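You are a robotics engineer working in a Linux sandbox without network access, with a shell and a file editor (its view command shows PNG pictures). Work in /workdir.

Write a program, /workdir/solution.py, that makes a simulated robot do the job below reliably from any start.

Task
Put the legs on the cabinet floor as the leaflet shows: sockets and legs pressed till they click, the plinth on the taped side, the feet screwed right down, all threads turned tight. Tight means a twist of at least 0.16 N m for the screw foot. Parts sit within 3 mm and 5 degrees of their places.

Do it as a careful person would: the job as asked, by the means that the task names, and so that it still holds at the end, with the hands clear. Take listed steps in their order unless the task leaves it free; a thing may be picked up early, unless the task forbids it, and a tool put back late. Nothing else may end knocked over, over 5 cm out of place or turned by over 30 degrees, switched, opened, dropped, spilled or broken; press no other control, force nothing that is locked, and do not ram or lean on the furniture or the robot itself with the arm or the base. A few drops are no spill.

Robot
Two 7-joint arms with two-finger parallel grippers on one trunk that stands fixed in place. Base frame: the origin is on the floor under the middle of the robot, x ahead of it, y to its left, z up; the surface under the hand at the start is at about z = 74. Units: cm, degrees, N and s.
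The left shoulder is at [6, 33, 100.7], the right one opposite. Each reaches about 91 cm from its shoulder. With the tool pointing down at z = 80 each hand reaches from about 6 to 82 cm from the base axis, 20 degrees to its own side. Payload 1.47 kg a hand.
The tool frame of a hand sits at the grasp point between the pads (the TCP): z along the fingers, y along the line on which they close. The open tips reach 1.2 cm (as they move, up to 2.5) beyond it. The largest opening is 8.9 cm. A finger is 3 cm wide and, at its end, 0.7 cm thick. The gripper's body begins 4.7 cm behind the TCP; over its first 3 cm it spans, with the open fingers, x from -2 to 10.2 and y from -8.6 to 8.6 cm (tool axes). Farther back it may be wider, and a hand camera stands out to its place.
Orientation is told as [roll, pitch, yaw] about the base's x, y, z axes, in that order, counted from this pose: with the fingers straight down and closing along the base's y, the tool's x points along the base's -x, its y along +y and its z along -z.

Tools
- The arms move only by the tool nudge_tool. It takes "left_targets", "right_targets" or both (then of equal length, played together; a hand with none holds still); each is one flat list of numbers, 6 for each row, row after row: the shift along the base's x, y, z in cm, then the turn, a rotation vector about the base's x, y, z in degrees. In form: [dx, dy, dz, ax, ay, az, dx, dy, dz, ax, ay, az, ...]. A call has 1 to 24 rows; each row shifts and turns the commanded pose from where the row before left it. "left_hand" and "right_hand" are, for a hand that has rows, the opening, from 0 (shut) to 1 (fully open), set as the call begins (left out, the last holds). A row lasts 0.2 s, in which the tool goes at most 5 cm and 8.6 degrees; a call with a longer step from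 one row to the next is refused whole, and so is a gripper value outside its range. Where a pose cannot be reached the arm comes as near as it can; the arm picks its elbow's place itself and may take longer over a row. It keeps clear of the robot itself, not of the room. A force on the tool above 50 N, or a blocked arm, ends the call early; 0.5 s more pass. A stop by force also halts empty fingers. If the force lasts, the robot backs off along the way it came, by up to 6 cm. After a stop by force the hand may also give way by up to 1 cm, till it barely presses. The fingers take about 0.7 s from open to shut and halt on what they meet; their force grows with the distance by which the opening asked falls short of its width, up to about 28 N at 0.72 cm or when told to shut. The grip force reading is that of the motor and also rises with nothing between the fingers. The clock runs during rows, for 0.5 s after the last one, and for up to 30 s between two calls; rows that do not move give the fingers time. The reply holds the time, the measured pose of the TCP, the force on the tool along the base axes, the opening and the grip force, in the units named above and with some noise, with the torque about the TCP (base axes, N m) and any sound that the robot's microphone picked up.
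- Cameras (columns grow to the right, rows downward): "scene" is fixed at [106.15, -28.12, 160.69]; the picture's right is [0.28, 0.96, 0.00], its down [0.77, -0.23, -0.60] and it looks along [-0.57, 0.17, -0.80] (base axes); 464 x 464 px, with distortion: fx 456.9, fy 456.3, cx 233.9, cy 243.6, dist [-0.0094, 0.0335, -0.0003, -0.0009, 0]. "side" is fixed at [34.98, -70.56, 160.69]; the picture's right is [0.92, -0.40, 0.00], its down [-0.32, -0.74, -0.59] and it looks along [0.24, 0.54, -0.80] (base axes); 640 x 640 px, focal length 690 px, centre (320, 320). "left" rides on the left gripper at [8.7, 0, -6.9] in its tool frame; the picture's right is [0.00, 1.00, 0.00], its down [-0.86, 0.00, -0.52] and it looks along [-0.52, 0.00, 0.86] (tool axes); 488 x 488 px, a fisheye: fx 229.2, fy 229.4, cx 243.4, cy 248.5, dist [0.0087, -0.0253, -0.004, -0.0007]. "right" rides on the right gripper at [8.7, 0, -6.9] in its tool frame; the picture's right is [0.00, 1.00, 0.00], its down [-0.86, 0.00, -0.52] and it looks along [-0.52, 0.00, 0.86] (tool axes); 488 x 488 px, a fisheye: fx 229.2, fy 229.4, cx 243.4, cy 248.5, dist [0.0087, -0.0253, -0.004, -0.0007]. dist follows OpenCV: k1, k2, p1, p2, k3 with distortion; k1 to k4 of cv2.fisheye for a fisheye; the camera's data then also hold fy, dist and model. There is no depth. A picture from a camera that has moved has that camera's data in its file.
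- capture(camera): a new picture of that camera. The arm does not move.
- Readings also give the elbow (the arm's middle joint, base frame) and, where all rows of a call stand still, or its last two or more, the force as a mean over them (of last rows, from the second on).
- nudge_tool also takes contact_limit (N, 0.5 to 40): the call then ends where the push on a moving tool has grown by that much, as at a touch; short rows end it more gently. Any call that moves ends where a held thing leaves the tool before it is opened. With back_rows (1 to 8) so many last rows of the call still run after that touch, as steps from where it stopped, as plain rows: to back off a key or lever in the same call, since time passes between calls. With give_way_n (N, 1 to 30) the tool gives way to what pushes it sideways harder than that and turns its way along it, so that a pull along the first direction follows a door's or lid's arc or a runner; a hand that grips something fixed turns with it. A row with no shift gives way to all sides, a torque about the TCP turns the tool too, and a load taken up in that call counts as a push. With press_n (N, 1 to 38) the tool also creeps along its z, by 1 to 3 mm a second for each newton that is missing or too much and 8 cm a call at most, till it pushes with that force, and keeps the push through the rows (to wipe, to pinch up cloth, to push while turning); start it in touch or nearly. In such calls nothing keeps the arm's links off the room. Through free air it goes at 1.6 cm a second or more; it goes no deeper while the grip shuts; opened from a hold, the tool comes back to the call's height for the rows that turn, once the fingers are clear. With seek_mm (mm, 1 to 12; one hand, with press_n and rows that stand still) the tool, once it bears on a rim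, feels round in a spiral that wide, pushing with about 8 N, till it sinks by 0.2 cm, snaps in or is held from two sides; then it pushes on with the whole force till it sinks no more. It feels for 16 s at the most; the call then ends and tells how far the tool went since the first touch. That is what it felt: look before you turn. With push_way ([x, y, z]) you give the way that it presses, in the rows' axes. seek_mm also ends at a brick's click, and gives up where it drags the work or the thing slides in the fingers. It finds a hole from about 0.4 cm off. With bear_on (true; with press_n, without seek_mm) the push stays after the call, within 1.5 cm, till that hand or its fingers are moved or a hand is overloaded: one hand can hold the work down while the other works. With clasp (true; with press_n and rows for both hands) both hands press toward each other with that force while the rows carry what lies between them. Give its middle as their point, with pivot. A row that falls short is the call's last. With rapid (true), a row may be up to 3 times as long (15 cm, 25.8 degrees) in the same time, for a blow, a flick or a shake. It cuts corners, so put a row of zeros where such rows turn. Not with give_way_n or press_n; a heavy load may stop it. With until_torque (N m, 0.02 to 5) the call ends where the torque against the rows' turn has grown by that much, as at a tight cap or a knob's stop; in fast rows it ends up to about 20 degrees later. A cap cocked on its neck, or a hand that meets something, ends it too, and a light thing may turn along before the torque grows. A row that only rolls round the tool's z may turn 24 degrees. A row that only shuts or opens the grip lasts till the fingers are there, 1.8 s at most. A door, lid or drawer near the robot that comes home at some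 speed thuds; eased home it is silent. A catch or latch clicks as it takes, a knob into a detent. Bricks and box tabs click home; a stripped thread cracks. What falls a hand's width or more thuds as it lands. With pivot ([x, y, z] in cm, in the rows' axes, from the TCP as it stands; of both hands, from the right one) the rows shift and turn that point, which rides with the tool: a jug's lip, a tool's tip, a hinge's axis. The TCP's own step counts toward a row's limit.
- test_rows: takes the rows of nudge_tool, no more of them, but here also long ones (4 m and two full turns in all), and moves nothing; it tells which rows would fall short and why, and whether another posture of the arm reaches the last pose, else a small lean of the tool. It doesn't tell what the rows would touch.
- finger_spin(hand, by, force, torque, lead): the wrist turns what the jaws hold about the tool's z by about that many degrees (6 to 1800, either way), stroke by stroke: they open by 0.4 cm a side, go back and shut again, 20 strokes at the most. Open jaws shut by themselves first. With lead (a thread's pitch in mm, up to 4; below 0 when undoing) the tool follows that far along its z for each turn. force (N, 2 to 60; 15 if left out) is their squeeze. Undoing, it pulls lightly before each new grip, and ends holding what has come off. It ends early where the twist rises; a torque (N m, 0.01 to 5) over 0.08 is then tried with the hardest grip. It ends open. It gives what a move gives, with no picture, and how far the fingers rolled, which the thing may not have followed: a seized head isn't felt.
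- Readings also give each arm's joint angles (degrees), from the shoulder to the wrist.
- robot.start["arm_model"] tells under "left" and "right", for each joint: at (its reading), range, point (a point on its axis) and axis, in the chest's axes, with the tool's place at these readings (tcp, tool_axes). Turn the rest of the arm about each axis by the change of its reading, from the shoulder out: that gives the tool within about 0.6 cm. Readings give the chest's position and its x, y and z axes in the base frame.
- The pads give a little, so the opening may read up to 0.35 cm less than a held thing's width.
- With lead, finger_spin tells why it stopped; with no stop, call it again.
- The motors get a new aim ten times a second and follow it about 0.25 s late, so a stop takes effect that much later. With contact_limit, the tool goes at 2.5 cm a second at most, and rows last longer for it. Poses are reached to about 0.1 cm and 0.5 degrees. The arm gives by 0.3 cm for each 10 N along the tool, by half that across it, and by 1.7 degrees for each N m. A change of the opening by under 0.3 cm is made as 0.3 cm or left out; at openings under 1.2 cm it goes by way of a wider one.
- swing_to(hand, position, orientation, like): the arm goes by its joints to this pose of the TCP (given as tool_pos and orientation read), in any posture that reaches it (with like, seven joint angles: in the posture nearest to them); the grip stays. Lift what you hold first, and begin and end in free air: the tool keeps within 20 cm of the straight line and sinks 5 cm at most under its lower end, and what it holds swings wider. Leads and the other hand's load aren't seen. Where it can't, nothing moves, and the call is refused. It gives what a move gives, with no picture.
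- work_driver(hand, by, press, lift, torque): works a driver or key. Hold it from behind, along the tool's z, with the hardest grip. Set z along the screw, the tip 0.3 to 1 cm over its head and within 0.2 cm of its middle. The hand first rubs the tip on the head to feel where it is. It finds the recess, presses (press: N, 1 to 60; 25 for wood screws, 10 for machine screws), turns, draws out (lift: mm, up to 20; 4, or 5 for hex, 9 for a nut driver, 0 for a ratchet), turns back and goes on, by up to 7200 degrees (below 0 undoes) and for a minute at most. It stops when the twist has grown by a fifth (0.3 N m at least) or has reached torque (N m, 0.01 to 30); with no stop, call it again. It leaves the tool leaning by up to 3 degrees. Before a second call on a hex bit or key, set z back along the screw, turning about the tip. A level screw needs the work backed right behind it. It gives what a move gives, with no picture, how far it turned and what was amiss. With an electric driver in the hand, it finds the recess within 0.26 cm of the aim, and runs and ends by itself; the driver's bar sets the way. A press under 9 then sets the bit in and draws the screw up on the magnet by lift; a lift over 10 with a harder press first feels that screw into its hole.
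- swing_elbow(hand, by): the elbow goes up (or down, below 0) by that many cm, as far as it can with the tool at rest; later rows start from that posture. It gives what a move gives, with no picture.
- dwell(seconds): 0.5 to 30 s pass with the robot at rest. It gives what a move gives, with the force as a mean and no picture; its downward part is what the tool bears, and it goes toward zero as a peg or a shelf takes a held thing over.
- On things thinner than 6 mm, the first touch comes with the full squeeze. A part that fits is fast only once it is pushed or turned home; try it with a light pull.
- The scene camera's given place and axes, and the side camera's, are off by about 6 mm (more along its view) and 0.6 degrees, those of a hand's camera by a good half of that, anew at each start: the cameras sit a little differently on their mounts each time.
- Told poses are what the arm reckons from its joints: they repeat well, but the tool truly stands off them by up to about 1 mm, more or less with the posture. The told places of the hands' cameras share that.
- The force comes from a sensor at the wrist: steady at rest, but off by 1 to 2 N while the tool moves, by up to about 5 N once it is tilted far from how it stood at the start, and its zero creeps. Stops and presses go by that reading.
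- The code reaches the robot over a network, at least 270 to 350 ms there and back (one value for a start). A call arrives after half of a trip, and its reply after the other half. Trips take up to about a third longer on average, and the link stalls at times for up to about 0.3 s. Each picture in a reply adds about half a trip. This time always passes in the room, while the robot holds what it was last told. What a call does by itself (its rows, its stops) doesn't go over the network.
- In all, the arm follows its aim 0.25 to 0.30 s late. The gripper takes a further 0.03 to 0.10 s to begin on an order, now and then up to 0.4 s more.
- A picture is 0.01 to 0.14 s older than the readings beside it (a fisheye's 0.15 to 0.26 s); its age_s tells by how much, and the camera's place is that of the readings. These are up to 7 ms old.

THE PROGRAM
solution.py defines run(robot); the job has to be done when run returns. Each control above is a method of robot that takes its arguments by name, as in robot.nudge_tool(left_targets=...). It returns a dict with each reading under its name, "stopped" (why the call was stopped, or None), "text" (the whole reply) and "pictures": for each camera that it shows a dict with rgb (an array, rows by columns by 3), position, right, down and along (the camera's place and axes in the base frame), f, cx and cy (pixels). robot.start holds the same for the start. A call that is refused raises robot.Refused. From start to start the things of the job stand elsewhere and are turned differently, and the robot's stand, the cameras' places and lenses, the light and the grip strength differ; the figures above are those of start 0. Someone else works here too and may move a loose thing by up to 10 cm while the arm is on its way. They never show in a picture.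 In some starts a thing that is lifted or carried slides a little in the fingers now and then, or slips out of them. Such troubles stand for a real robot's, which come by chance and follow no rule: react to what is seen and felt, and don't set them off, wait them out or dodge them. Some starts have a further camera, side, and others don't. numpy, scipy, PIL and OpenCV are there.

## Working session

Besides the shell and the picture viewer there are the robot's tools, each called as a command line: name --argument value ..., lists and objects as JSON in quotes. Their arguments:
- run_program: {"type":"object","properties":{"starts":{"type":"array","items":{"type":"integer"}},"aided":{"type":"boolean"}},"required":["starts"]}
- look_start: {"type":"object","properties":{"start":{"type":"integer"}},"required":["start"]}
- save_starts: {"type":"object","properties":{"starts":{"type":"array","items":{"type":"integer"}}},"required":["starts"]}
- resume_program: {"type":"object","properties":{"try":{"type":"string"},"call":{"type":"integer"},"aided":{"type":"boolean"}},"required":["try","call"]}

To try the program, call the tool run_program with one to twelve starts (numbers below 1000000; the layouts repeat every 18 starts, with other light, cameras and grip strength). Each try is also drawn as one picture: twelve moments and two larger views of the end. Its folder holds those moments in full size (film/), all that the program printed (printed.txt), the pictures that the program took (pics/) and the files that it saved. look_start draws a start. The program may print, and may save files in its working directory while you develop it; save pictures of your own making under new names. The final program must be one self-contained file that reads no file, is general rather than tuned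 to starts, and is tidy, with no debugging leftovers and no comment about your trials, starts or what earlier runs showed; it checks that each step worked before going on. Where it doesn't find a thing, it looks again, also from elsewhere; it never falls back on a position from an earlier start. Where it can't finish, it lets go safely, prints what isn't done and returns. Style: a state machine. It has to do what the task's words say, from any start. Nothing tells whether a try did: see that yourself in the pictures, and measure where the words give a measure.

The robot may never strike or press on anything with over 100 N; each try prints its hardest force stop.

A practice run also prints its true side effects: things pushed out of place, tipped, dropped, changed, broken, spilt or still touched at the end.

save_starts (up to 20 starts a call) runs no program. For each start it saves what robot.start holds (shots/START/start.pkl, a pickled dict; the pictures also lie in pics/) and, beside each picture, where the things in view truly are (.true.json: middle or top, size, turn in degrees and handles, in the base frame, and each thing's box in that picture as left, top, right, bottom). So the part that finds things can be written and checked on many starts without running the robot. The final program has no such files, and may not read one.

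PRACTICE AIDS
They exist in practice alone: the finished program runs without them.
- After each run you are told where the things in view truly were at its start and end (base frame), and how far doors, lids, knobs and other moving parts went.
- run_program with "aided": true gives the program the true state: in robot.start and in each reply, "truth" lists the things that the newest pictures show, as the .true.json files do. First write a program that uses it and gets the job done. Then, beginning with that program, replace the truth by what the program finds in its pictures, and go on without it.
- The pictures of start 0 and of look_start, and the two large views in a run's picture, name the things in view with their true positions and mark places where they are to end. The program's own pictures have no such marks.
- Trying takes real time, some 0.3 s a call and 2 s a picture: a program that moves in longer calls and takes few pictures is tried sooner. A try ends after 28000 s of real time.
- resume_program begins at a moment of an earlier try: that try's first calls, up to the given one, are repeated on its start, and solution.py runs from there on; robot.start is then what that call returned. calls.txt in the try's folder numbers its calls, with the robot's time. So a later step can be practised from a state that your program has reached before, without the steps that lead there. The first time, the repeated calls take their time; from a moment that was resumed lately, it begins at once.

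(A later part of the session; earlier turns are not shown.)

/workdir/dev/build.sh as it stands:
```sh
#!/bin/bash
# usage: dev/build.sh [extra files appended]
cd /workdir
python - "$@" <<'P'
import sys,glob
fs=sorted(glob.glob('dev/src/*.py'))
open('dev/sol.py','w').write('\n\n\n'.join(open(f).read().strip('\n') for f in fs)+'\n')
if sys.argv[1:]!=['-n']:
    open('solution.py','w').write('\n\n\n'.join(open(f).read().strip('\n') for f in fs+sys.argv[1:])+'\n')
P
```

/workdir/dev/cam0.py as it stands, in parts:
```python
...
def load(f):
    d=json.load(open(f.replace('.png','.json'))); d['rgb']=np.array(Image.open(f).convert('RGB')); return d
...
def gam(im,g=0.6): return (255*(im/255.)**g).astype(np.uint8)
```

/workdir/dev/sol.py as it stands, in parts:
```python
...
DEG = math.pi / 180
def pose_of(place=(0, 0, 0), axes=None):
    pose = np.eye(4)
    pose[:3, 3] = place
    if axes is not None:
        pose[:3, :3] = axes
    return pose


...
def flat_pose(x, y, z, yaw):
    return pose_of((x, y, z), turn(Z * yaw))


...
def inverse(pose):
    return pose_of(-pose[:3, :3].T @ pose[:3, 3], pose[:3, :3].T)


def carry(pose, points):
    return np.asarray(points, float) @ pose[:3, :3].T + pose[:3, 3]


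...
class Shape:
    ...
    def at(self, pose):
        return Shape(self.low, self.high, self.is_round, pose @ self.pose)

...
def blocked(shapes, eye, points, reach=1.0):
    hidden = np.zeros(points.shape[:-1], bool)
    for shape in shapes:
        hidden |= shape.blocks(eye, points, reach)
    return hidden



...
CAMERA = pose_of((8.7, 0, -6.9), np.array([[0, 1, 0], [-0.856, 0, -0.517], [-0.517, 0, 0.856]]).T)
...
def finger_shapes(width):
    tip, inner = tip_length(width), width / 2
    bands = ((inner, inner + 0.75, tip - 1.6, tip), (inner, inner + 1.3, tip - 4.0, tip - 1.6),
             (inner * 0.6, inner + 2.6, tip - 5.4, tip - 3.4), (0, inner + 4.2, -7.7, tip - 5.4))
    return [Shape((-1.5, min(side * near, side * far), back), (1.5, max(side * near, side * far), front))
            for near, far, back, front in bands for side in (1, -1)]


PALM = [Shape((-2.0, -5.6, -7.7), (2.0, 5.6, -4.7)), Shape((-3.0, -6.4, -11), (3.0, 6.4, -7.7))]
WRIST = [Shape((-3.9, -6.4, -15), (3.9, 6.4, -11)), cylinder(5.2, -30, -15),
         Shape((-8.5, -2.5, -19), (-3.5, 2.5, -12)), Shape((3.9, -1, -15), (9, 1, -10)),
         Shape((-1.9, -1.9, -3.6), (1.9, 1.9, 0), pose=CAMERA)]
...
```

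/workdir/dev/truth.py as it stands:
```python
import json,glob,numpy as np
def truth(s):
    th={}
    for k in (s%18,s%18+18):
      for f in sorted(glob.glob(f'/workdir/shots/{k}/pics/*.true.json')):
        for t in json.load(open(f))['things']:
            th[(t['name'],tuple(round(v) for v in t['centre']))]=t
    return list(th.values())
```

View /workdir/dev/v/a.png

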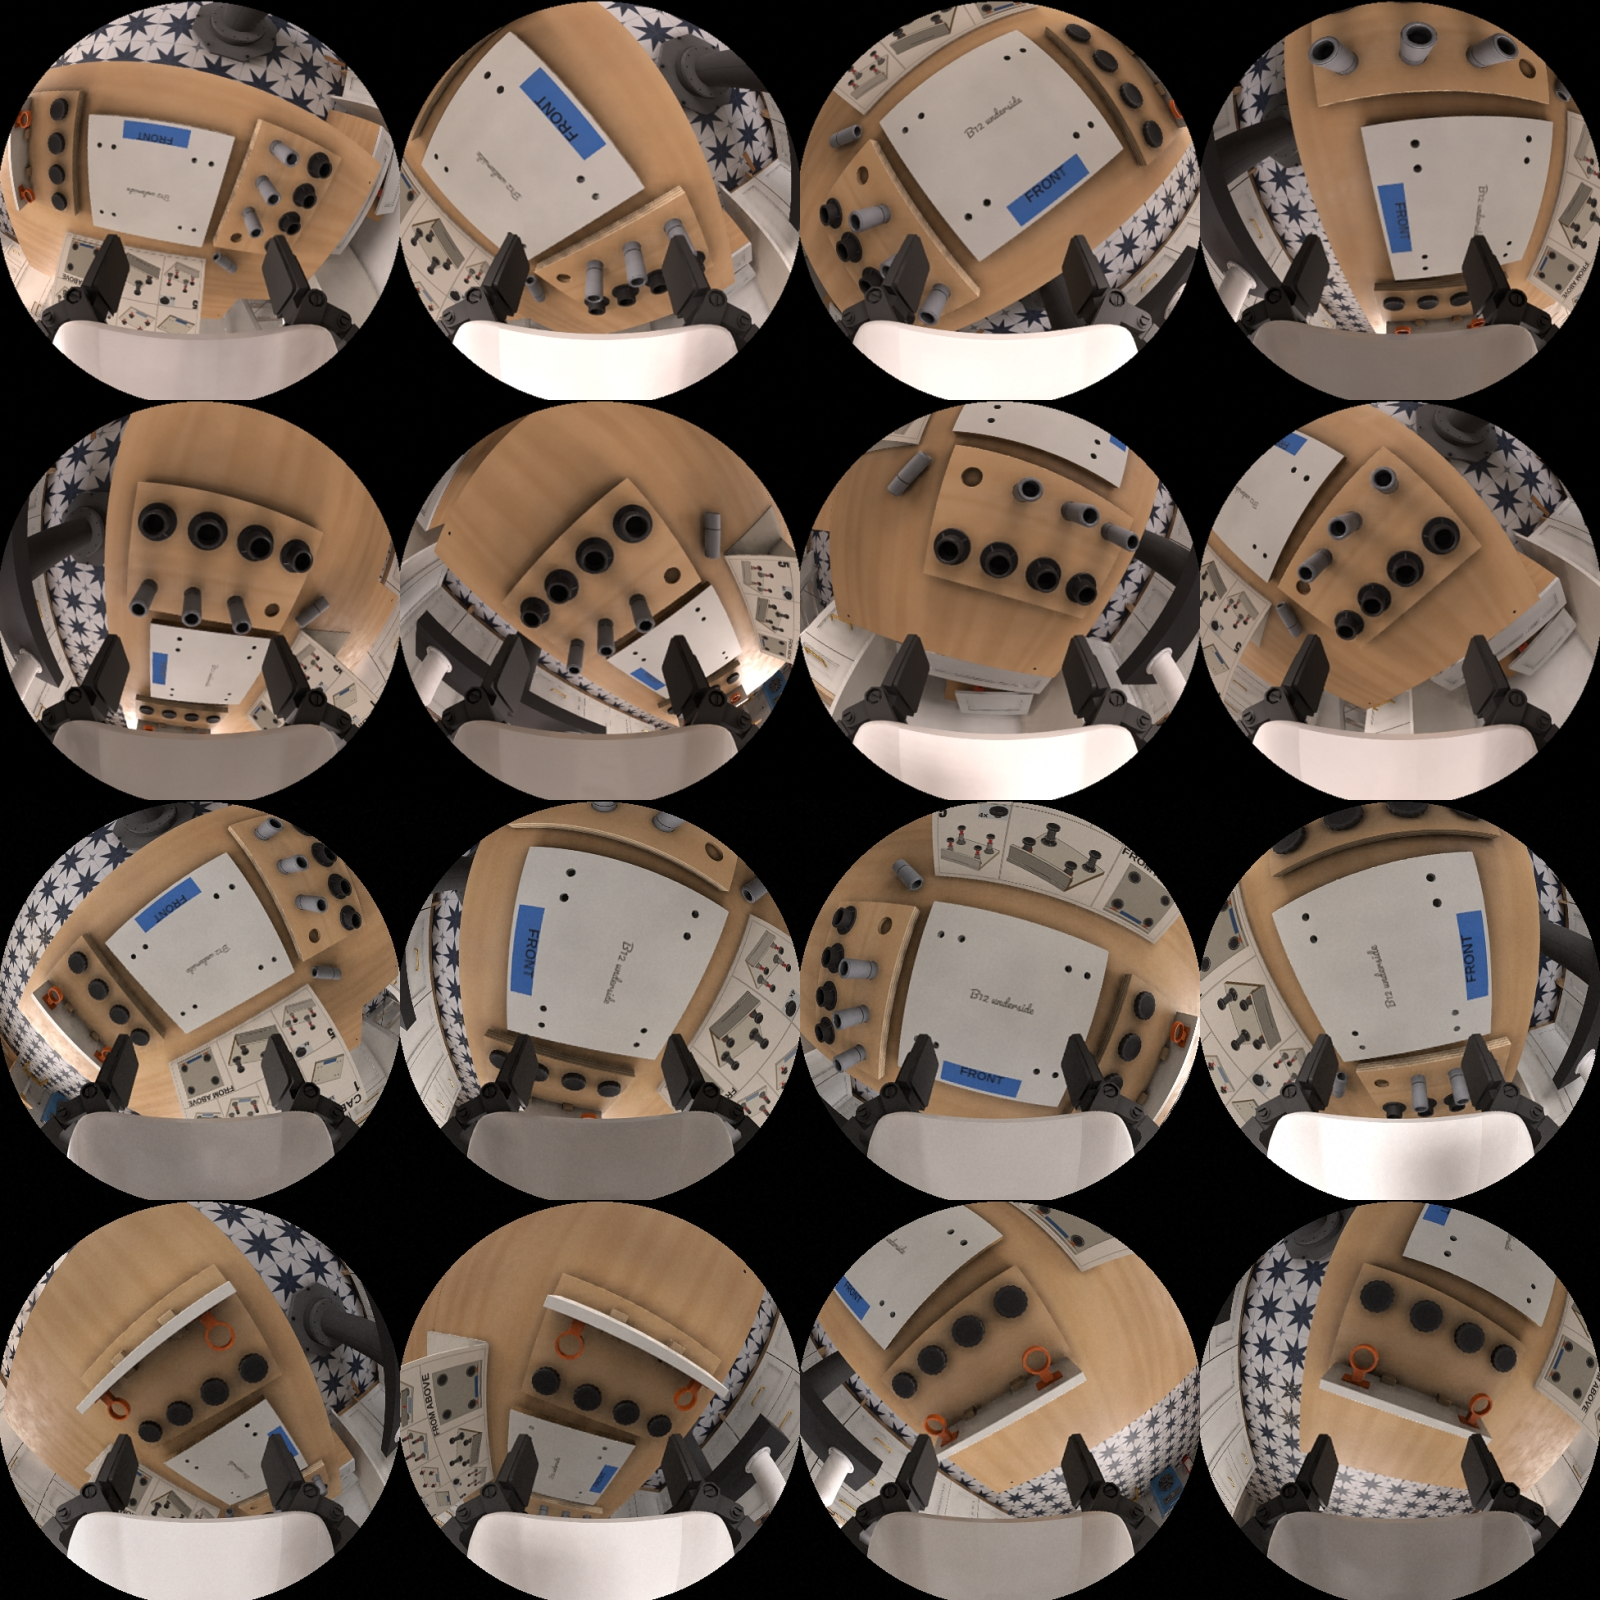

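run_program --starts '[2,5,8,9,11,17,32,49]' --aided true

```text
start 2: the program ran to its end; ended at 88 s after 51 calls; force stops 0; side effects: none; picture: runs/009_start2/film.png
truly, at the start (base frame, cm): cabinet floor panel middle [62.5, -19.0, 74.9], turned -90.0 degrees; plinth board middle [62.6, -51.5, 79.8], turned 11.0 degrees; leg socket middle [50.4, 14.3, 77.2], turned -90.0 degrees; cabinet leg middle [50.4, 3.5, 79.3], turned -90.0 degrees; screw foot middle [49.9, -43.9, 76.3], turned -79.0 degrees; leg socket middle [57.8, 14.3, 77.2], turned -90.0 degrees; cabinet leg middle [57.8, 3.5, 79.3], turned -90.0 degrees; screw foot middle [57.2, -42.6, 76.3], turned -79.0 degrees; leg socket middle [65.2, 14.3, 77.2], turned -90.0 degrees; cabinet leg middle [65.2, 3.5, 79.3], turned -90.0 degrees; screw foot middle [64.4, -41.2, 76.3], turned -79.0 degrees; leg socket middle [72.6, 14.3, 77.2], turned -90.0 degrees; cabinet leg middle [80.7, -1.2, 75.4], turned -15.0 degrees; screw foot middle [71.7, -39.9, 76.3], turned -79.0 degrees; leg board middle [61.5, 9.5, 75.2], turned -90.0 degrees; foot board middle [61.9, -48.0, 76.1], turned -79.0 degrees
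truly, at the end (base frame, cm): cabinet floor panel middle [62.5, -19.0, 74.9], turned -90.0 degrees; plinth board middle [62.6, -51.5, 79.8], turned 11.0 degrees; leg socket middle [50.4, 14.3, 77.2], turned -90.0 degrees; cabinet leg middle [50.4, 3.5, 79.3], turned -90.0 degrees; screw foot middle [49.9, -43.9, 76.3], turned -79.0 degrees; leg socket middle [57.8, 14.3, 77.2], turned -90.0 degrees; cabinet leg middle [57.8, 3.5, 79.3], turned -90.0 degrees; screw foot middle [57.2, -42.6, 76.3], turned -79.0 degrees; leg socket middle [65.2, 14.3, 77.2], turned -90.0 degrees; cabinet leg middle [65.2, 3.5, 79.3], turned -90.0 degrees; screw foot middle [64.4, -41.2, 76.3], turned -79.0 degrees; leg socket middle [72.6, 14.3, 77.2], turned -90.0 degrees; cabinet leg middle [80.7, -1.2, 75.4], turned -15.0 degrees; screw foot middle [71.7, -39.9, 76.3], turned -79.0 degrees; foot board middle [61.9, -48.0, 76.1], turned -79.0 degrees
clock 87.6

start 5: the program ran to its end; ended at 85 s after 51 calls; force stops 0; side effects: none; picture: runs/009_start5/film.png
truly, at the start (base frame, cm): cabinet floor panel middle [59.7, -13.5, 74.9], turned 6.0 degrees; plinth board middle [62.4, -46.0, 79.8], turned 4.0 degrees; leg socket middle [51.5, 18.9, 77.2], turned -90.0 degrees; cabinet leg middle [51.4, 8.1, 79.3], turned -90.0 degrees; screw foot middle [50.7, -37.0, 76.3], turned -86.0 degrees; leg socket middle [58.9, 18.9, 77.2], turned -90.0 degrees; cabinet leg middle [58.8, 8.1, 79.3], turned -90.0 degrees; screw foot middle [58.1, -36.5, 76.3], turned -86.0 degrees; leg socket middle [66.3, 18.9, 77.2], turned -90.0 degrees; cabinet leg middle [66.2, 8.1, 79.3], turned -90.0 degrees; screw foot middle [65.5, -36.0, 76.3], turned -86.0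 degrees; leg socket middle [73.7, 18.9, 77.2], turned -90.0 degrees; cabinet leg middle [82.3, 14.7, 75.4], turned -18.0 degrees; screw foot middle [72.9, -35.6, 76.3], turned -86.0 degrees; leg board middle [62.6, 14.1, 75.2], turned -90.0 degrees; foot board middle [62.2, -42.5, 76.1], turned -86.0 degrees
truly, at the end (base frame, cm): cabinet floor panel middle [59.7, -13.5, 74.9], turned 6.0 degrees; plinth board middle [62.4, -46.0, 79.8], turned 4.0 degrees; leg socket middle [51.5, 18.9, 77.2], turned -90.0 degrees; cabinet leg middle [51.4, 8.1, 79.3], turned -90.0 degrees; screw foot middle [50.7, -37.0, 76.3], turned -86.0 degrees; leg socket middle [58.9, 18.9, 77.2], turned -90.0 degrees; cabinet leg middle [58.8, 8.1, 79.3], turned -90.0 degrees; screw foot middle [58.1, -36.5, 76.3], turned -86.0 degrees; leg socket middle [66.3, 18.9, 77.2], turned -90.0 degrees; cabinet leg middle [66.2, 8.1, 79.3], turned -90.0 degrees; screw foot middle [65.5, -36.0, 76.3], turned -86.0 degrees; leg socket middle [73.7, 18.9, 77.2], turned -90.0 degrees; cabinet leg middle [82.3, 14.7, 75.4], turned -18.0 degrees; screw foot middle [72.9, -35.6, 76.3], turned -86.0 degrees; foot board middle [62.2, -42.5, 76.1], turned -86.0 degrees
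clock 85.3

start 8: the program ran to its end; ended at 92 s after 51 calls; force stops 0; side effects: none; picture: runs/009_start8/film.png
truly, at the start (base frame, cm): cabinet floor panel middle [49.3, -19.4, 74.9], turned -85.0 degrees; plinth board middle [52.0, -51.8, 79.8], turned 4.0 degrees; leg socket middle [41.5, 15.4, 77.2], turned -88.0 degrees; cabinet leg middle [41.9, 4.6, 79.3], turned -88.0 degrees; screw foot middle [40.3, -42.7, 76.3], turned -86.0 degrees; leg socket middle [48.9, 15.6, 77.2], turned -88.0 degrees; cabinet leg middle [49.3, 4.8, 79.3], turned -88.0 degrees; screw foot middle [47.7, -42.2, 76.3], turned -86.0 degrees; leg socket middle [56.3, 15.9, 77.2], turned -88.0 degrees; cabinet leg middle [56.7, 5.1, 79.3], turned -88.0 degrees; screw foot middle [55.1, -41.8, 76.3], turned -86.0 degrees; leg socket middle [63.7, 16.2, 77.2], turned -88.0 degrees; cabinet leg middle [73.3, 14.9, 75.4], turned 17.0 degrees; screw foot middle [62.5, -41.3, 76.3], turned -86.0 degrees; leg board middle [52.8, 11.0, 75.2], turned -88.0 degrees; foot board middle [51.8, -48.2, 76.1], turned -86.0 degrees
truly, at the end (base frame, cm): cabinet floor panel middle [49.3, -19.4, 74.9], turned -85.0 degrees; plinth board middle [52.0, -51.8, 79.8], turned 4.0 degrees; leg socket middle [41.5, 15.4, 77.2], turned -88.0 degrees; cabinet leg middle [41.9, 4.6, 79.3], turned -88.0 degrees; screw foot middle [40.3, -42.7, 76.3], turned -86.0 degrees; leg socket middle [48.9, 15.6, 77.2], turned -88.0 degrees; cabinet leg middle [49.3, 4.8, 79.3], turned -88.0 degrees; screw foot middle [47.7, -42.2, 76.3], turned -86.0 degrees; leg socket middle [56.3, 15.9, 77.2], turned -88.0 degrees; cabinet leg middle [56.7, 5.1, 79.3], turned -88.0 degrees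; screw foot middle [55.1, -41.8, 76.3], turned -86.0 degrees; leg socket middle [63.7, 16.2, 77.2], turned -88.0 degrees; cabinet leg middle [73.3, 14.9, 75.4], turned 17.0 degrees; screw foot middle [62.5, -41.3, 76.3], turned -86.0 degrees; foot board middle [51.8, -48.2, 76.1], turned -86.0 degrees
clock 91.9

start 9: the program ran to its end; ended at 89 s after 51 calls; force stops 0; side effects: none; picture: runs/009_start9/film.png
truly, at the start (base frame, cm): cabinet floor panel middle [64.9, -9.3, 74.9], turned -174.0 degrees; plinth board middle [64.5, -41.2, 79.8], turned 2.0 degrees; leg socket middle [56.7, 25.0, 77.2], turned -93.0 degrees; cabinet leg middle [56.2, 14.2, 79.3], turned -93.0 degrees; screw foot middle [53.0, -31.9, 76.3], turned -88.0 degrees; leg socket middle [64.1, 24.6, 77.2], turned -93.0 degrees; cabinet leg middle [63.6, 13.8, 79.3], turned -93.0 degrees; screw foot middle [60.4, -31.6, 76.3], turned -88.0 degrees; leg socket middle [71.5, 24.2, 77.2], turned -93.0 degrees; cabinet leg middle [71.0, 13.4, 79.3], turned -93.0 degrees; screw foot middle [67.8, -31.3, 76.3], turned -88.0 degrees; leg socket middle [78.9, 23.8, 77.2], turned -93.0 degrees; cabinet leg middle [86.0, 17.5, 75.4], turned 2.0 degrees; screw foot middle [80.9, -30.0, 75.6], turned -158.0 degrees; leg board middle [67.6, 19.6, 75.2], turned -93.0 degrees; foot board middle [64.3, -37.7, 76.1], turned -88.0 degrees
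truly, at the end (base frame, cm): cabinet floor panel middle [64.9, -9.3, 74.9], turned -174.0 degrees; plinth board middle [64.5, -41.2, 79.8], turned 2.0 degrees; leg socket middle [56.7, 25.0, 77.2], turned -93.0 degrees; cabinet leg middle [56.2, 14.2, 79.3], turned -93.0 degrees; screw foot middle [53.0, -31.9, 76.3], turned -88.0 degrees; leg socket middle [64.1, 24.6, 77.2], turned -93.0 degrees; cabinet leg middle [63.6, 13.8, 79.3], turned -93.0 degrees; screw foot middle [60.4, -31.6, 76.3], turned -88.0 degrees; leg socket middle [71.5, 24.2, 77.2], turned -93.0 degrees; cabinet leg middle [71.0, 13.4, 79.3], turned -93.0 degrees; screw foot middle [67.8, -31.3, 76.3], turned -88.0 degrees; leg socket middle [78.9, 23.8, 77.2], turned -93.0 degrees; cabinet leg middle [86.0, 17.5, 75.4], turned 2.0 degrees; screw foot middle [80.9, -30.0, 75.6], turned -158.0 degrees; foot board middle [64.3, -37.7, 76.1], turned -88.0 degrees
clock 89.1

start 11: the program ran to its end; ended at 90 s after 51 calls; force stops 0; side effects: none; picture: runs/009_start11/film.png
truly, at the start (base frame, cm): cabinet floor panel middle [59.7, -8.3, 74.9], turned -93.0 degrees; plinth board middle [54.6, -39.8, 79.8], turned 2.0 degrees; leg socket middle [47.2, 25.1, 77.2], turned -91.0 degrees; cabinet leg middle [47.0, 14.3, 79.3], turned -91.0 degrees; screw foot middle [43.2, -30.4, 76.3], turned -88.0 degrees; leg socket middle [54.6, 25.0, 77.2], turned -91.0 degrees; cabinet leg middle [54.4, 14.2, 79.3], turned -91.0 degrees; screw foot middle [50.6, -30.1, 76.3], turned -88.0 degrees; leg socket middle [62.0, 24.8, 77.2], turned -91.0 degrees; cabinet leg middle [61.8, 14.0, 79.3], turned -91.0 degrees; screw foot middle [58.0, -29.9, 76.3], turned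 -88.0 degrees; leg socket middle [69.4, 24.6, 77.2], turned -91.0 degrees; cabinet leg middle [69.2, 13.8, 79.3], turned -91.0 degrees; screw foot middle [74.1, -39.7, 75.6], turned 7.0 degrees; leg board middle [58.2, 20.1, 75.2], turned -91.0 degrees
truly, at the end (base frame, cm): cabinet floor panel middle [59.7, -8.3, 74.9], turned -93.0 degrees; plinth board middle [54.6, -39.8, 79.8], turned 2.0 degrees; leg socket middle [47.2, 25.1, 77.2], turned -91.0 degrees; cabinet leg middle [47.0, 14.3, 79.3], turned -91.0 degrees; screw foot middle [43.2, -30.4, 76.3], turned -88.0 degrees; leg socket middle [54.6, 25.0, 77.2], turned -91.0 degrees; cabinet leg middle [54.4, 14.2, 79.3], turned -91.0 degrees; screw foot middle [50.6, -30.1, 76.3], turned -88.0 degrees; leg socket middle [62.0, 24.8, 77.2], turned -91.0 degrees; cabinet leg middle [61.8, 14.0, 79.3], turned -91.0 degrees; screw foot middle [58.0, -29.9, 76.3], turned -88.0 degrees; leg socket middle [69.4, 24.6, 77.2], turned -91.0 degrees; cabinet leg middle [69.2, 13.8, 79.3], turned -91.0 degrees; screw foot middle [74.1, -39.7, 75.6], turned 7.0 degrees; foot board middle [54.5, -36.2, 76.1], turned -88.0 degrees; leg board middle [58.2, 20.1, 75.2], turned -91.0 degrees
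clock 89.9

start 17: the program ran to its end; ended at 91 s after 51 calls; force stops 0; side effects: none; picture: runs/009_start17/film.png
truly, at the start (base frame, cm): cabinet floor panel middle [56.6, -13.5, 74.9], turned -8.0 degrees; plinth board middle [56.5, -46.1, 79.8], turned 0.0 degrees; leg socket middle [45.4, 19.3, 77.2], turned -90.0 degrees; cabinet leg middle [45.4, 8.5, 79.3], turned -90.0 degrees; screw foot middle [39.4, -36.4, 75.6], turned 23.0 degrees; leg socket middle [52.8, 19.3, 77.2], turned -90.0 degrees; cabinet leg middle [52.8, 8.5, 79.3], turned -90.0 degrees; screw foot middle [52.8, -36.3, 76.3], turned -90.0 degrees; leg socket middle [60.2, 19.3, 77.2], turned -90.0 degrees; cabinet leg middle [60.2, 8.5, 79.3], turned -90.0 degrees; screw foot middle [60.2, -36.3, 76.3], turned -90.0 degrees; leg socket middle [67.6, 19.3, 77.2], turned -90.0 degrees; cabinet leg middle [74.0, 10.3, 75.4], turned 1.0 degrees; screw foot middle [67.6, -36.3, 76.3], turned -90.0 degrees; leg board middle [56.5, 14.5, 75.2], turned -90.0 degrees; foot board middle [56.5, -42.5, 76.1], turned -90.0 degrees
truly, at the end (base frame, cm): cabinet floor panel middle [56.6, -13.5, 74.9], turned -8.0 degrees; plinth board middle [56.5, -46.1, 79.8], turned 0.0 degrees; leg socket middle [45.4, 19.3, 77.2], turned -90.0 degrees; cabinet leg middle [45.4, 8.5, 79.3], turned -90.0 degrees; screw foot middle [39.4, -36.4, 75.6], turned 23.0 degrees; leg socket middle [52.8, 19.3, 77.2], turned -90.0 degrees; cabinet leg middle [52.8, 8.5, 79.3], turned -90.0 degrees; screw foot middle [52.8, -36.3, 76.3], turned -90.0 degrees; leg socket middle [60.2, 19.3, 77.2], turned -90.0 degrees; cabinet leg middle [60.2, 8.5, 79.3], turned -90.0 degrees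; screw foot middle [60.2, -36.3, 76.3], turned -90.0 degrees; leg socket middle [67.6, 19.3, 77.2], turned -90.0 degrees; cabinet leg middle [74.0, 10.3, 75.4], turned 1.0 degrees; screw foot middle [67.6, -36.3, 76.3], turned -90.0 degrees; foot board middle [56.5, -42.5, 76.1], turned -90.0 degrees; leg board middle [56.5, 14.5, 75.2], turned -90.0 degrees
clock 91.0

start 32: the program ran to its end; ended at 93 s after 51 calls; force stops 0; side effects: none; picture: runs/009_start32/film.png
truly, at the start (base frame, cm): cabinet floor panel middle [68.6, -3.9, 74.9], turned -91.0 degrees; plinth board middle [67.0, -36.7, 79.8], turned 9.0 degrees; leg socket middle [55.4, 29.3, 77.2], turned -90.0 degrees; cabinet leg middle [55.4, 18.5, 79.3], turned -90.0 degrees; screw foot middle [54.6, -28.7, 76.3], turned -81.0 degrees; leg socket middle [62.8, 29.3, 77.2], turned -90.0 degrees; cabinet leg middle [62.8, 18.5, 79.3], turned -90.0 degrees; screw foot middle [61.9, -27.6, 76.3], turned -81.0 degrees; leg socket middle [70.2, 29.3, 77.2], turned -90.0 degrees; cabinet leg middle [70.2, 18.5, 79.3], turned -90.0 degrees; screw foot middle [69.2, -26.5, 76.3], turned -81.0 degrees; leg socket middle [77.6, 29.3, 77.2], turned -90.0 degrees; cabinet leg middle [89.1, 19.0, 75.4], turned 76.0 degrees; screw foot middle [76.5, -25.4, 76.3], turned -81.0 degrees; leg board middle [66.5, 24.5, 75.2], turned -90.0 degrees
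truly, at the end (base frame, cm): cabinet floor panel middle [68.6, -3.9, 74.9], turned -91.0 degrees; plinth board middle [67.0, -36.7, 79.8], turned 9.0 degrees; leg socket middle [55.4, 29.3, 77.2], turned -90.0 degrees; cabinet leg middle [55.4, 18.5, 79.3], turned -90.0 degrees; screw foot middle [54.6, -28.7, 76.3], turned -81.0 degrees; leg socket middle [62.8, 29.3, 77.2], turned -90.0 degrees; cabinet leg middle [62.8, 18.5, 79.3], turned -90.0 degrees; screw foot middle [61.9, -27.6, 76.3], turned -81.0 degrees; leg socket middle [70.2, 29.3, 77.2], turned -90.0 degrees; cabinet leg middle [70.2, 18.5, 79.3], turned -90.0 degrees; screw foot middle [69.2, -26.5, 76.3], turned -81.0 degrees; leg socket middle [77.6, 29.3, 77.2], turned -90.0 degrees; cabinet leg middle [89.1, 19.0, 75.4], turned 76.0 degrees; screw foot middle [76.5, -25.4, 76.3], turned -81.0 degrees; foot board middle [66.5, -33.2, 76.1], turned -81.0 degrees; leg board middle [66.5, 24.5, 75.2], turned -90.0 degrees
the left arm stopped: out of reach [ 175.6  -62.6  -90.    53.4  -67.4  106.  -110.2]
clock 92.4

start 49: the program ran to its end; ended at 94 s after 51 calls; force stops 0; side effects: none; picture: runs/009_start49/film.png
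truly, at the start (base frame, cm): cabinet floor panel middle [55.8, -2.2, 74.9], turned -1.0 degrees; plinth board middle [57.8, -34.8, 79.8], turned -3.0 degrees; leg socket middle [45.9, 29.4, 77.2], turned -90.0 degrees; cabinet leg middle [46.0, 18.6, 79.3], turned -90.0 degrees; screw foot middle [47.2, -24.4, 76.3], turned -93.0 degrees; leg socket middle [53.3, 29.5, 77.2], turned -90.0 degrees; cabinet leg middle [53.4, 18.7, 79.3], turned -90.0 degrees; screw foot middle [54.6, -24.8, 76.3], turned -93.0 degrees; leg socket middle [60.7, 29.5, 77.2], turned -90.0 degrees; cabinet leg middle [60.8, 18.7, 79.3], turned -90.0 degrees; screw foot middle [62.0, -25.2, 76.3], turned -93.0 degrees; leg socket middle [68.1, 29.5, 77.2], turned -90.0 degrees; cabinet leg middle [74.9, 17.4, 75.4], turned -14.0 degrees; screw foot middle [69.4, -25.6, 76.3], turned -93.0 degrees; leg board middle [57.1, 24.7, 75.2], turned -90.0 degrees; foot board middle [58.0, -31.2, 76.1], turned -93.0 degrees
truly, at the end (base frame, cm): cabinet floor panel middle [55.8, -2.2, 74.9], turned -1.0 degrees; plinth board middle [57.8, -34.8, 79.8], turned -3.0 degrees; leg socket middle [45.9, 29.4, 77.2], turned -90.0 degrees; cabinet leg middle [46.0, 18.6, 79.3], turned -90.0 degrees; screw foot middle [47.2, -24.4, 76.3], turned -93.0 degrees; leg socket middle [53.3, 29.5, 77.2], turned -90.0 degrees; cabinet leg middle [53.4, 18.7, 79.3], turned -90.0 degrees; screw foot middle [54.6, -24.8, 76.3], turned -93.0 degrees; leg socket middle [60.7, 29.5, 77.2], turned -90.0 degrees; cabinet leg middle [60.8, 18.7, 79.3], turned -90.0 degrees; screw foot middle [62.0, -25.2, 76.3], turned -93.0 degrees; leg socket middle [68.1, 29.5, 77.2], turned -90.0 degrees; cabinet leg middle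 [74.9, 17.4, 75.4], turned -14.0 degrees; screw foot middle [69.4, -25.6, 76.3], turned -93.0 degrees; foot board middle [58.0, -31.2, 76.1], turned -93.0 degrees; leg board middle [57.1, 24.7, 75.2], turned -90.0 degrees
clock 93.6
```

```bash
cd /workdir
cat > dev/src/30_camera.py <<'E'
# --------------------------------------------------------------------------
# Pictures, and fitting a thing's edges to them
# --------------------------------------------------------------------------

WOOD = np.array([1.22, 1.0, 0.77])
CHANNELS = {"light": (0.33, 0.34, 0.33), "glow": (1.32, 0, -0.79), "pale": (-1.2, 0, 1.9),
            "orange": (2.0, -2.44, 0), "blue": (-1.0, 0, 1.0)}


class View:
    """A hand camera's picture, with colours scaled so that the table reads as WOOD."""

    def __init__(self, picture, arm, screens):
        self.picture, self.arm, self.screens = picture, arm, screens
        self.told = pose_of(picture["position"], np.array([picture[name] for name in ("right", "down", "along")]).T)
        self.rgb = cv2.GaussianBlur(picture["rgb"].astype(np.float32), (0, 0), 0.7)
        self.channels = {}

    @property
    def pose(self):
        return self.told @ self.arm.mount

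    @property
    def eye(self):
        return self.pose[:3, 3]

    def project(self, points):
        """The pixels of points; those that the lens does not show come out as -100."""
        picture = self.picture
        x, y, z = np.moveaxis(carry(inverse(self.pose), points), -1, 0)
        radius = np.hypot(x, y) + 1e-9
        angle = np.arctan2(radius, z)
        bends = picture.get("dist", (0, 0))
        if picture.get("model") == "fisheye":
            spread = angle * np.polyval(np.r_[bends[::-1], 1], angle ** 2)
            shown = spread * picture["f"] < 0.485 * len(self.rgb)
        else:
            slope = np.tan(np.minimum(angle, 1.2))
            spread, shown = slope * (1 + bends[0] * slope ** 2 + bends[1] * slope ** 4), True
        pixels = np.stack([picture["cx"] + picture["f"] * spread * x / radius,
                           picture["cy"] + picture.get("fy", picture["f"]) * spread * y / radius], axis=-1)
        shown = shown & (angle < 1.2) & (pixels > 3).all(axis=-1) & (pixels < len(self.rgb) - 4).all(axis=-1)
        return np.where(shown[..., None], pixels, -100.0)

    def sees(self, points, others=()):
        return (self.project(points)[..., 0] > 0) & ~blocked(self.screens + list(others), self.eye, points, 0.985)

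    def channel(self, name):
        if name not in self.channels:
            self.channels[name] = self.rgb @ np.float32(np.array(CHANNELS[name]) * self.arm.gains)
        return self.channels[name]

    def read(self, name, pixels):
        return ndimage.map_coordinates(self.channel(name), [pixels[..., 1], pixels[..., 0]], order=1, mode="nearest")

    def colours(self, points):
        pixels = self.project(points).round().astype(int).clip(0)
        return self.rgb[pixels[..., 1], pixels[..., 0]]
E
dev/build.sh -n; cat > dev/off.py <<'E'
import sys,glob,pickle,numpy as np,cv2
sys.path.insert(0,'/workdir/dev')
from sol import *
import sol
from truth import truth
class FakeArm:
    def __init__(s,side): s.side=side; s.mount=np.eye(4); s.gains=np.ones(3)/140
def sets():
    return sorted((int(f.split('start')[1].split('/')[0]),f) for f in glob.glob('/workdir/runs/00[89]_start*/views.pkl'))
def views_of(f):
    L=pickle.load(open(f,'rb')); arms={s:FakeArm(s) for s in ('left','right')}
    V=[]
    for v in L:
        scr=[s.at(v['tool']) for s in finger_shapes(v['width'])+PALM]+[s.at(v['other']) for s in finger_shapes(8.9)+PALM+WRIST]
        w=View(v['pic'],arms[v['side']],scr); w.tag=v['tag']; w.tool=v['tool']; V.append(w)
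    return V,arms
def sheet(ims,cols,size=None,out='/workdir/dev/v/a.png'):
    if size: ims=[cv2.resize(i,(size,size),interpolation=cv2.INTER_AREA) for i in ims]
    ims=list(ims)+[ims[0]*0]*(-len(ims)%cols)
    cv2.imwrite(out,np.vstack([np.hstack(ims[i:i+cols]) for i in range(0,len(ims),cols)])[...,::-1])
def true_panel(s):
    t=[t for t in truth(s) if 'panel' in t['name']][0]
    return flat_pose(t['centre'][0],t['centre'][1],75.8,t['yaw']*DEG)
E
python - <<'E'
import sys; sys.path.insert(0,'/workdir/dev')
from off import *
import json
print({json.load(open(f)).get('model') for f in glob.glob('/workdir/shots/*/pics/000_left.json')+glob.glob('/workdir/shots/*/pics/000_right.json')})
for s,f in sets()[:5]:
    V,arms=views_of(f); P=true_panel(s)
    pts=carry(P,[(x,y,0) for x in (-5,0,5) for y in (-5,4,11)])
    out=[]
    for v in V:
        if v.arm.side=='right':
            m=v.sees(pts)
            if m.sum()>3: out.append(np.median(v.colours(pts[m]),axis=0).round().astype(int).tolist())
    print(s,out)
# mask overlay
V,arms=views_of(sets()[1][1]); ims=[]
import cam0
for fn,w in (('runs/006_start6/pics/098_right.png',4.4),('runs/006_start6/pics/105_right.png',1.52),('runs/004_start6/pics/039_left.png',8.87)):
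    d=cam0.load('/workdir/'+fn); d={k:(np.array(x) if isinstance(x,list) else x) for k,x in d.items()}
    v=View(d,FakeArm('l'),[]); tool=v.told@inverse(CAMERA)
    a,b=np.meshgrid(np.linspace(-2.2,2.2,500),np.linspace(-2.2,2.2,500))
    pts=carry(v.told,np.stack([a,b,1+0*a],-1).reshape(-1,3)*50)
    v.screens=[s.at(tool) for s in finger_shapes(w)+PALM]
    px=v.project(pts); m=v.sees(pts); im=cam0.gam(d['rgb'],0.6).copy()
    q=px[(~m)&(px[:,0]>0)].round().astype(int); im[q[:,1],q[:,0],0]=255
    r=np.hypot(*(np.indices((488,488))[::-1]-np.array([d['cx'],d['cy']])[:,None,None])); im[abs(r-0.485*488)<0.6]=(0,255,0)
    ims.append(im)
sheet(ims,3)
E
```

```text
{'fisheye'}
2 [[159, 157, 149], [165, 164, 156], [162, 160, 152], [152, 150, 144], [118, 117, 112], [146, 145, 140], [120, 119, 113], [148, 147, 142]]
4 [[153, 144, 136], [176, 168, 160], [168, 161, 152], [162, 153, 145], [170, 161, 153], [142, 134, 128], [130, 122, 114]]
5 [[136, 141, 148], [156, 161, 169], [158, 163, 172], [150, 153, 162], [127, 131, 139], [108, 110, 117], [115, 120, 127]]
8 [[167, 167, 166], [175, 176, 175], [163, 165, 164], [169, 171, 170], [160, 161, 160], [151, 153, 154], [132, 132, 133], [177, 177, 175]]
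9 [[209, 204, 195], [198, 193, 184], [193, 189, 181], [214, 208, 199], [167, 163, 155], [152, 148, 140], [157, 153, 144], [207, 201, 191], [174, 169, 160]]
```

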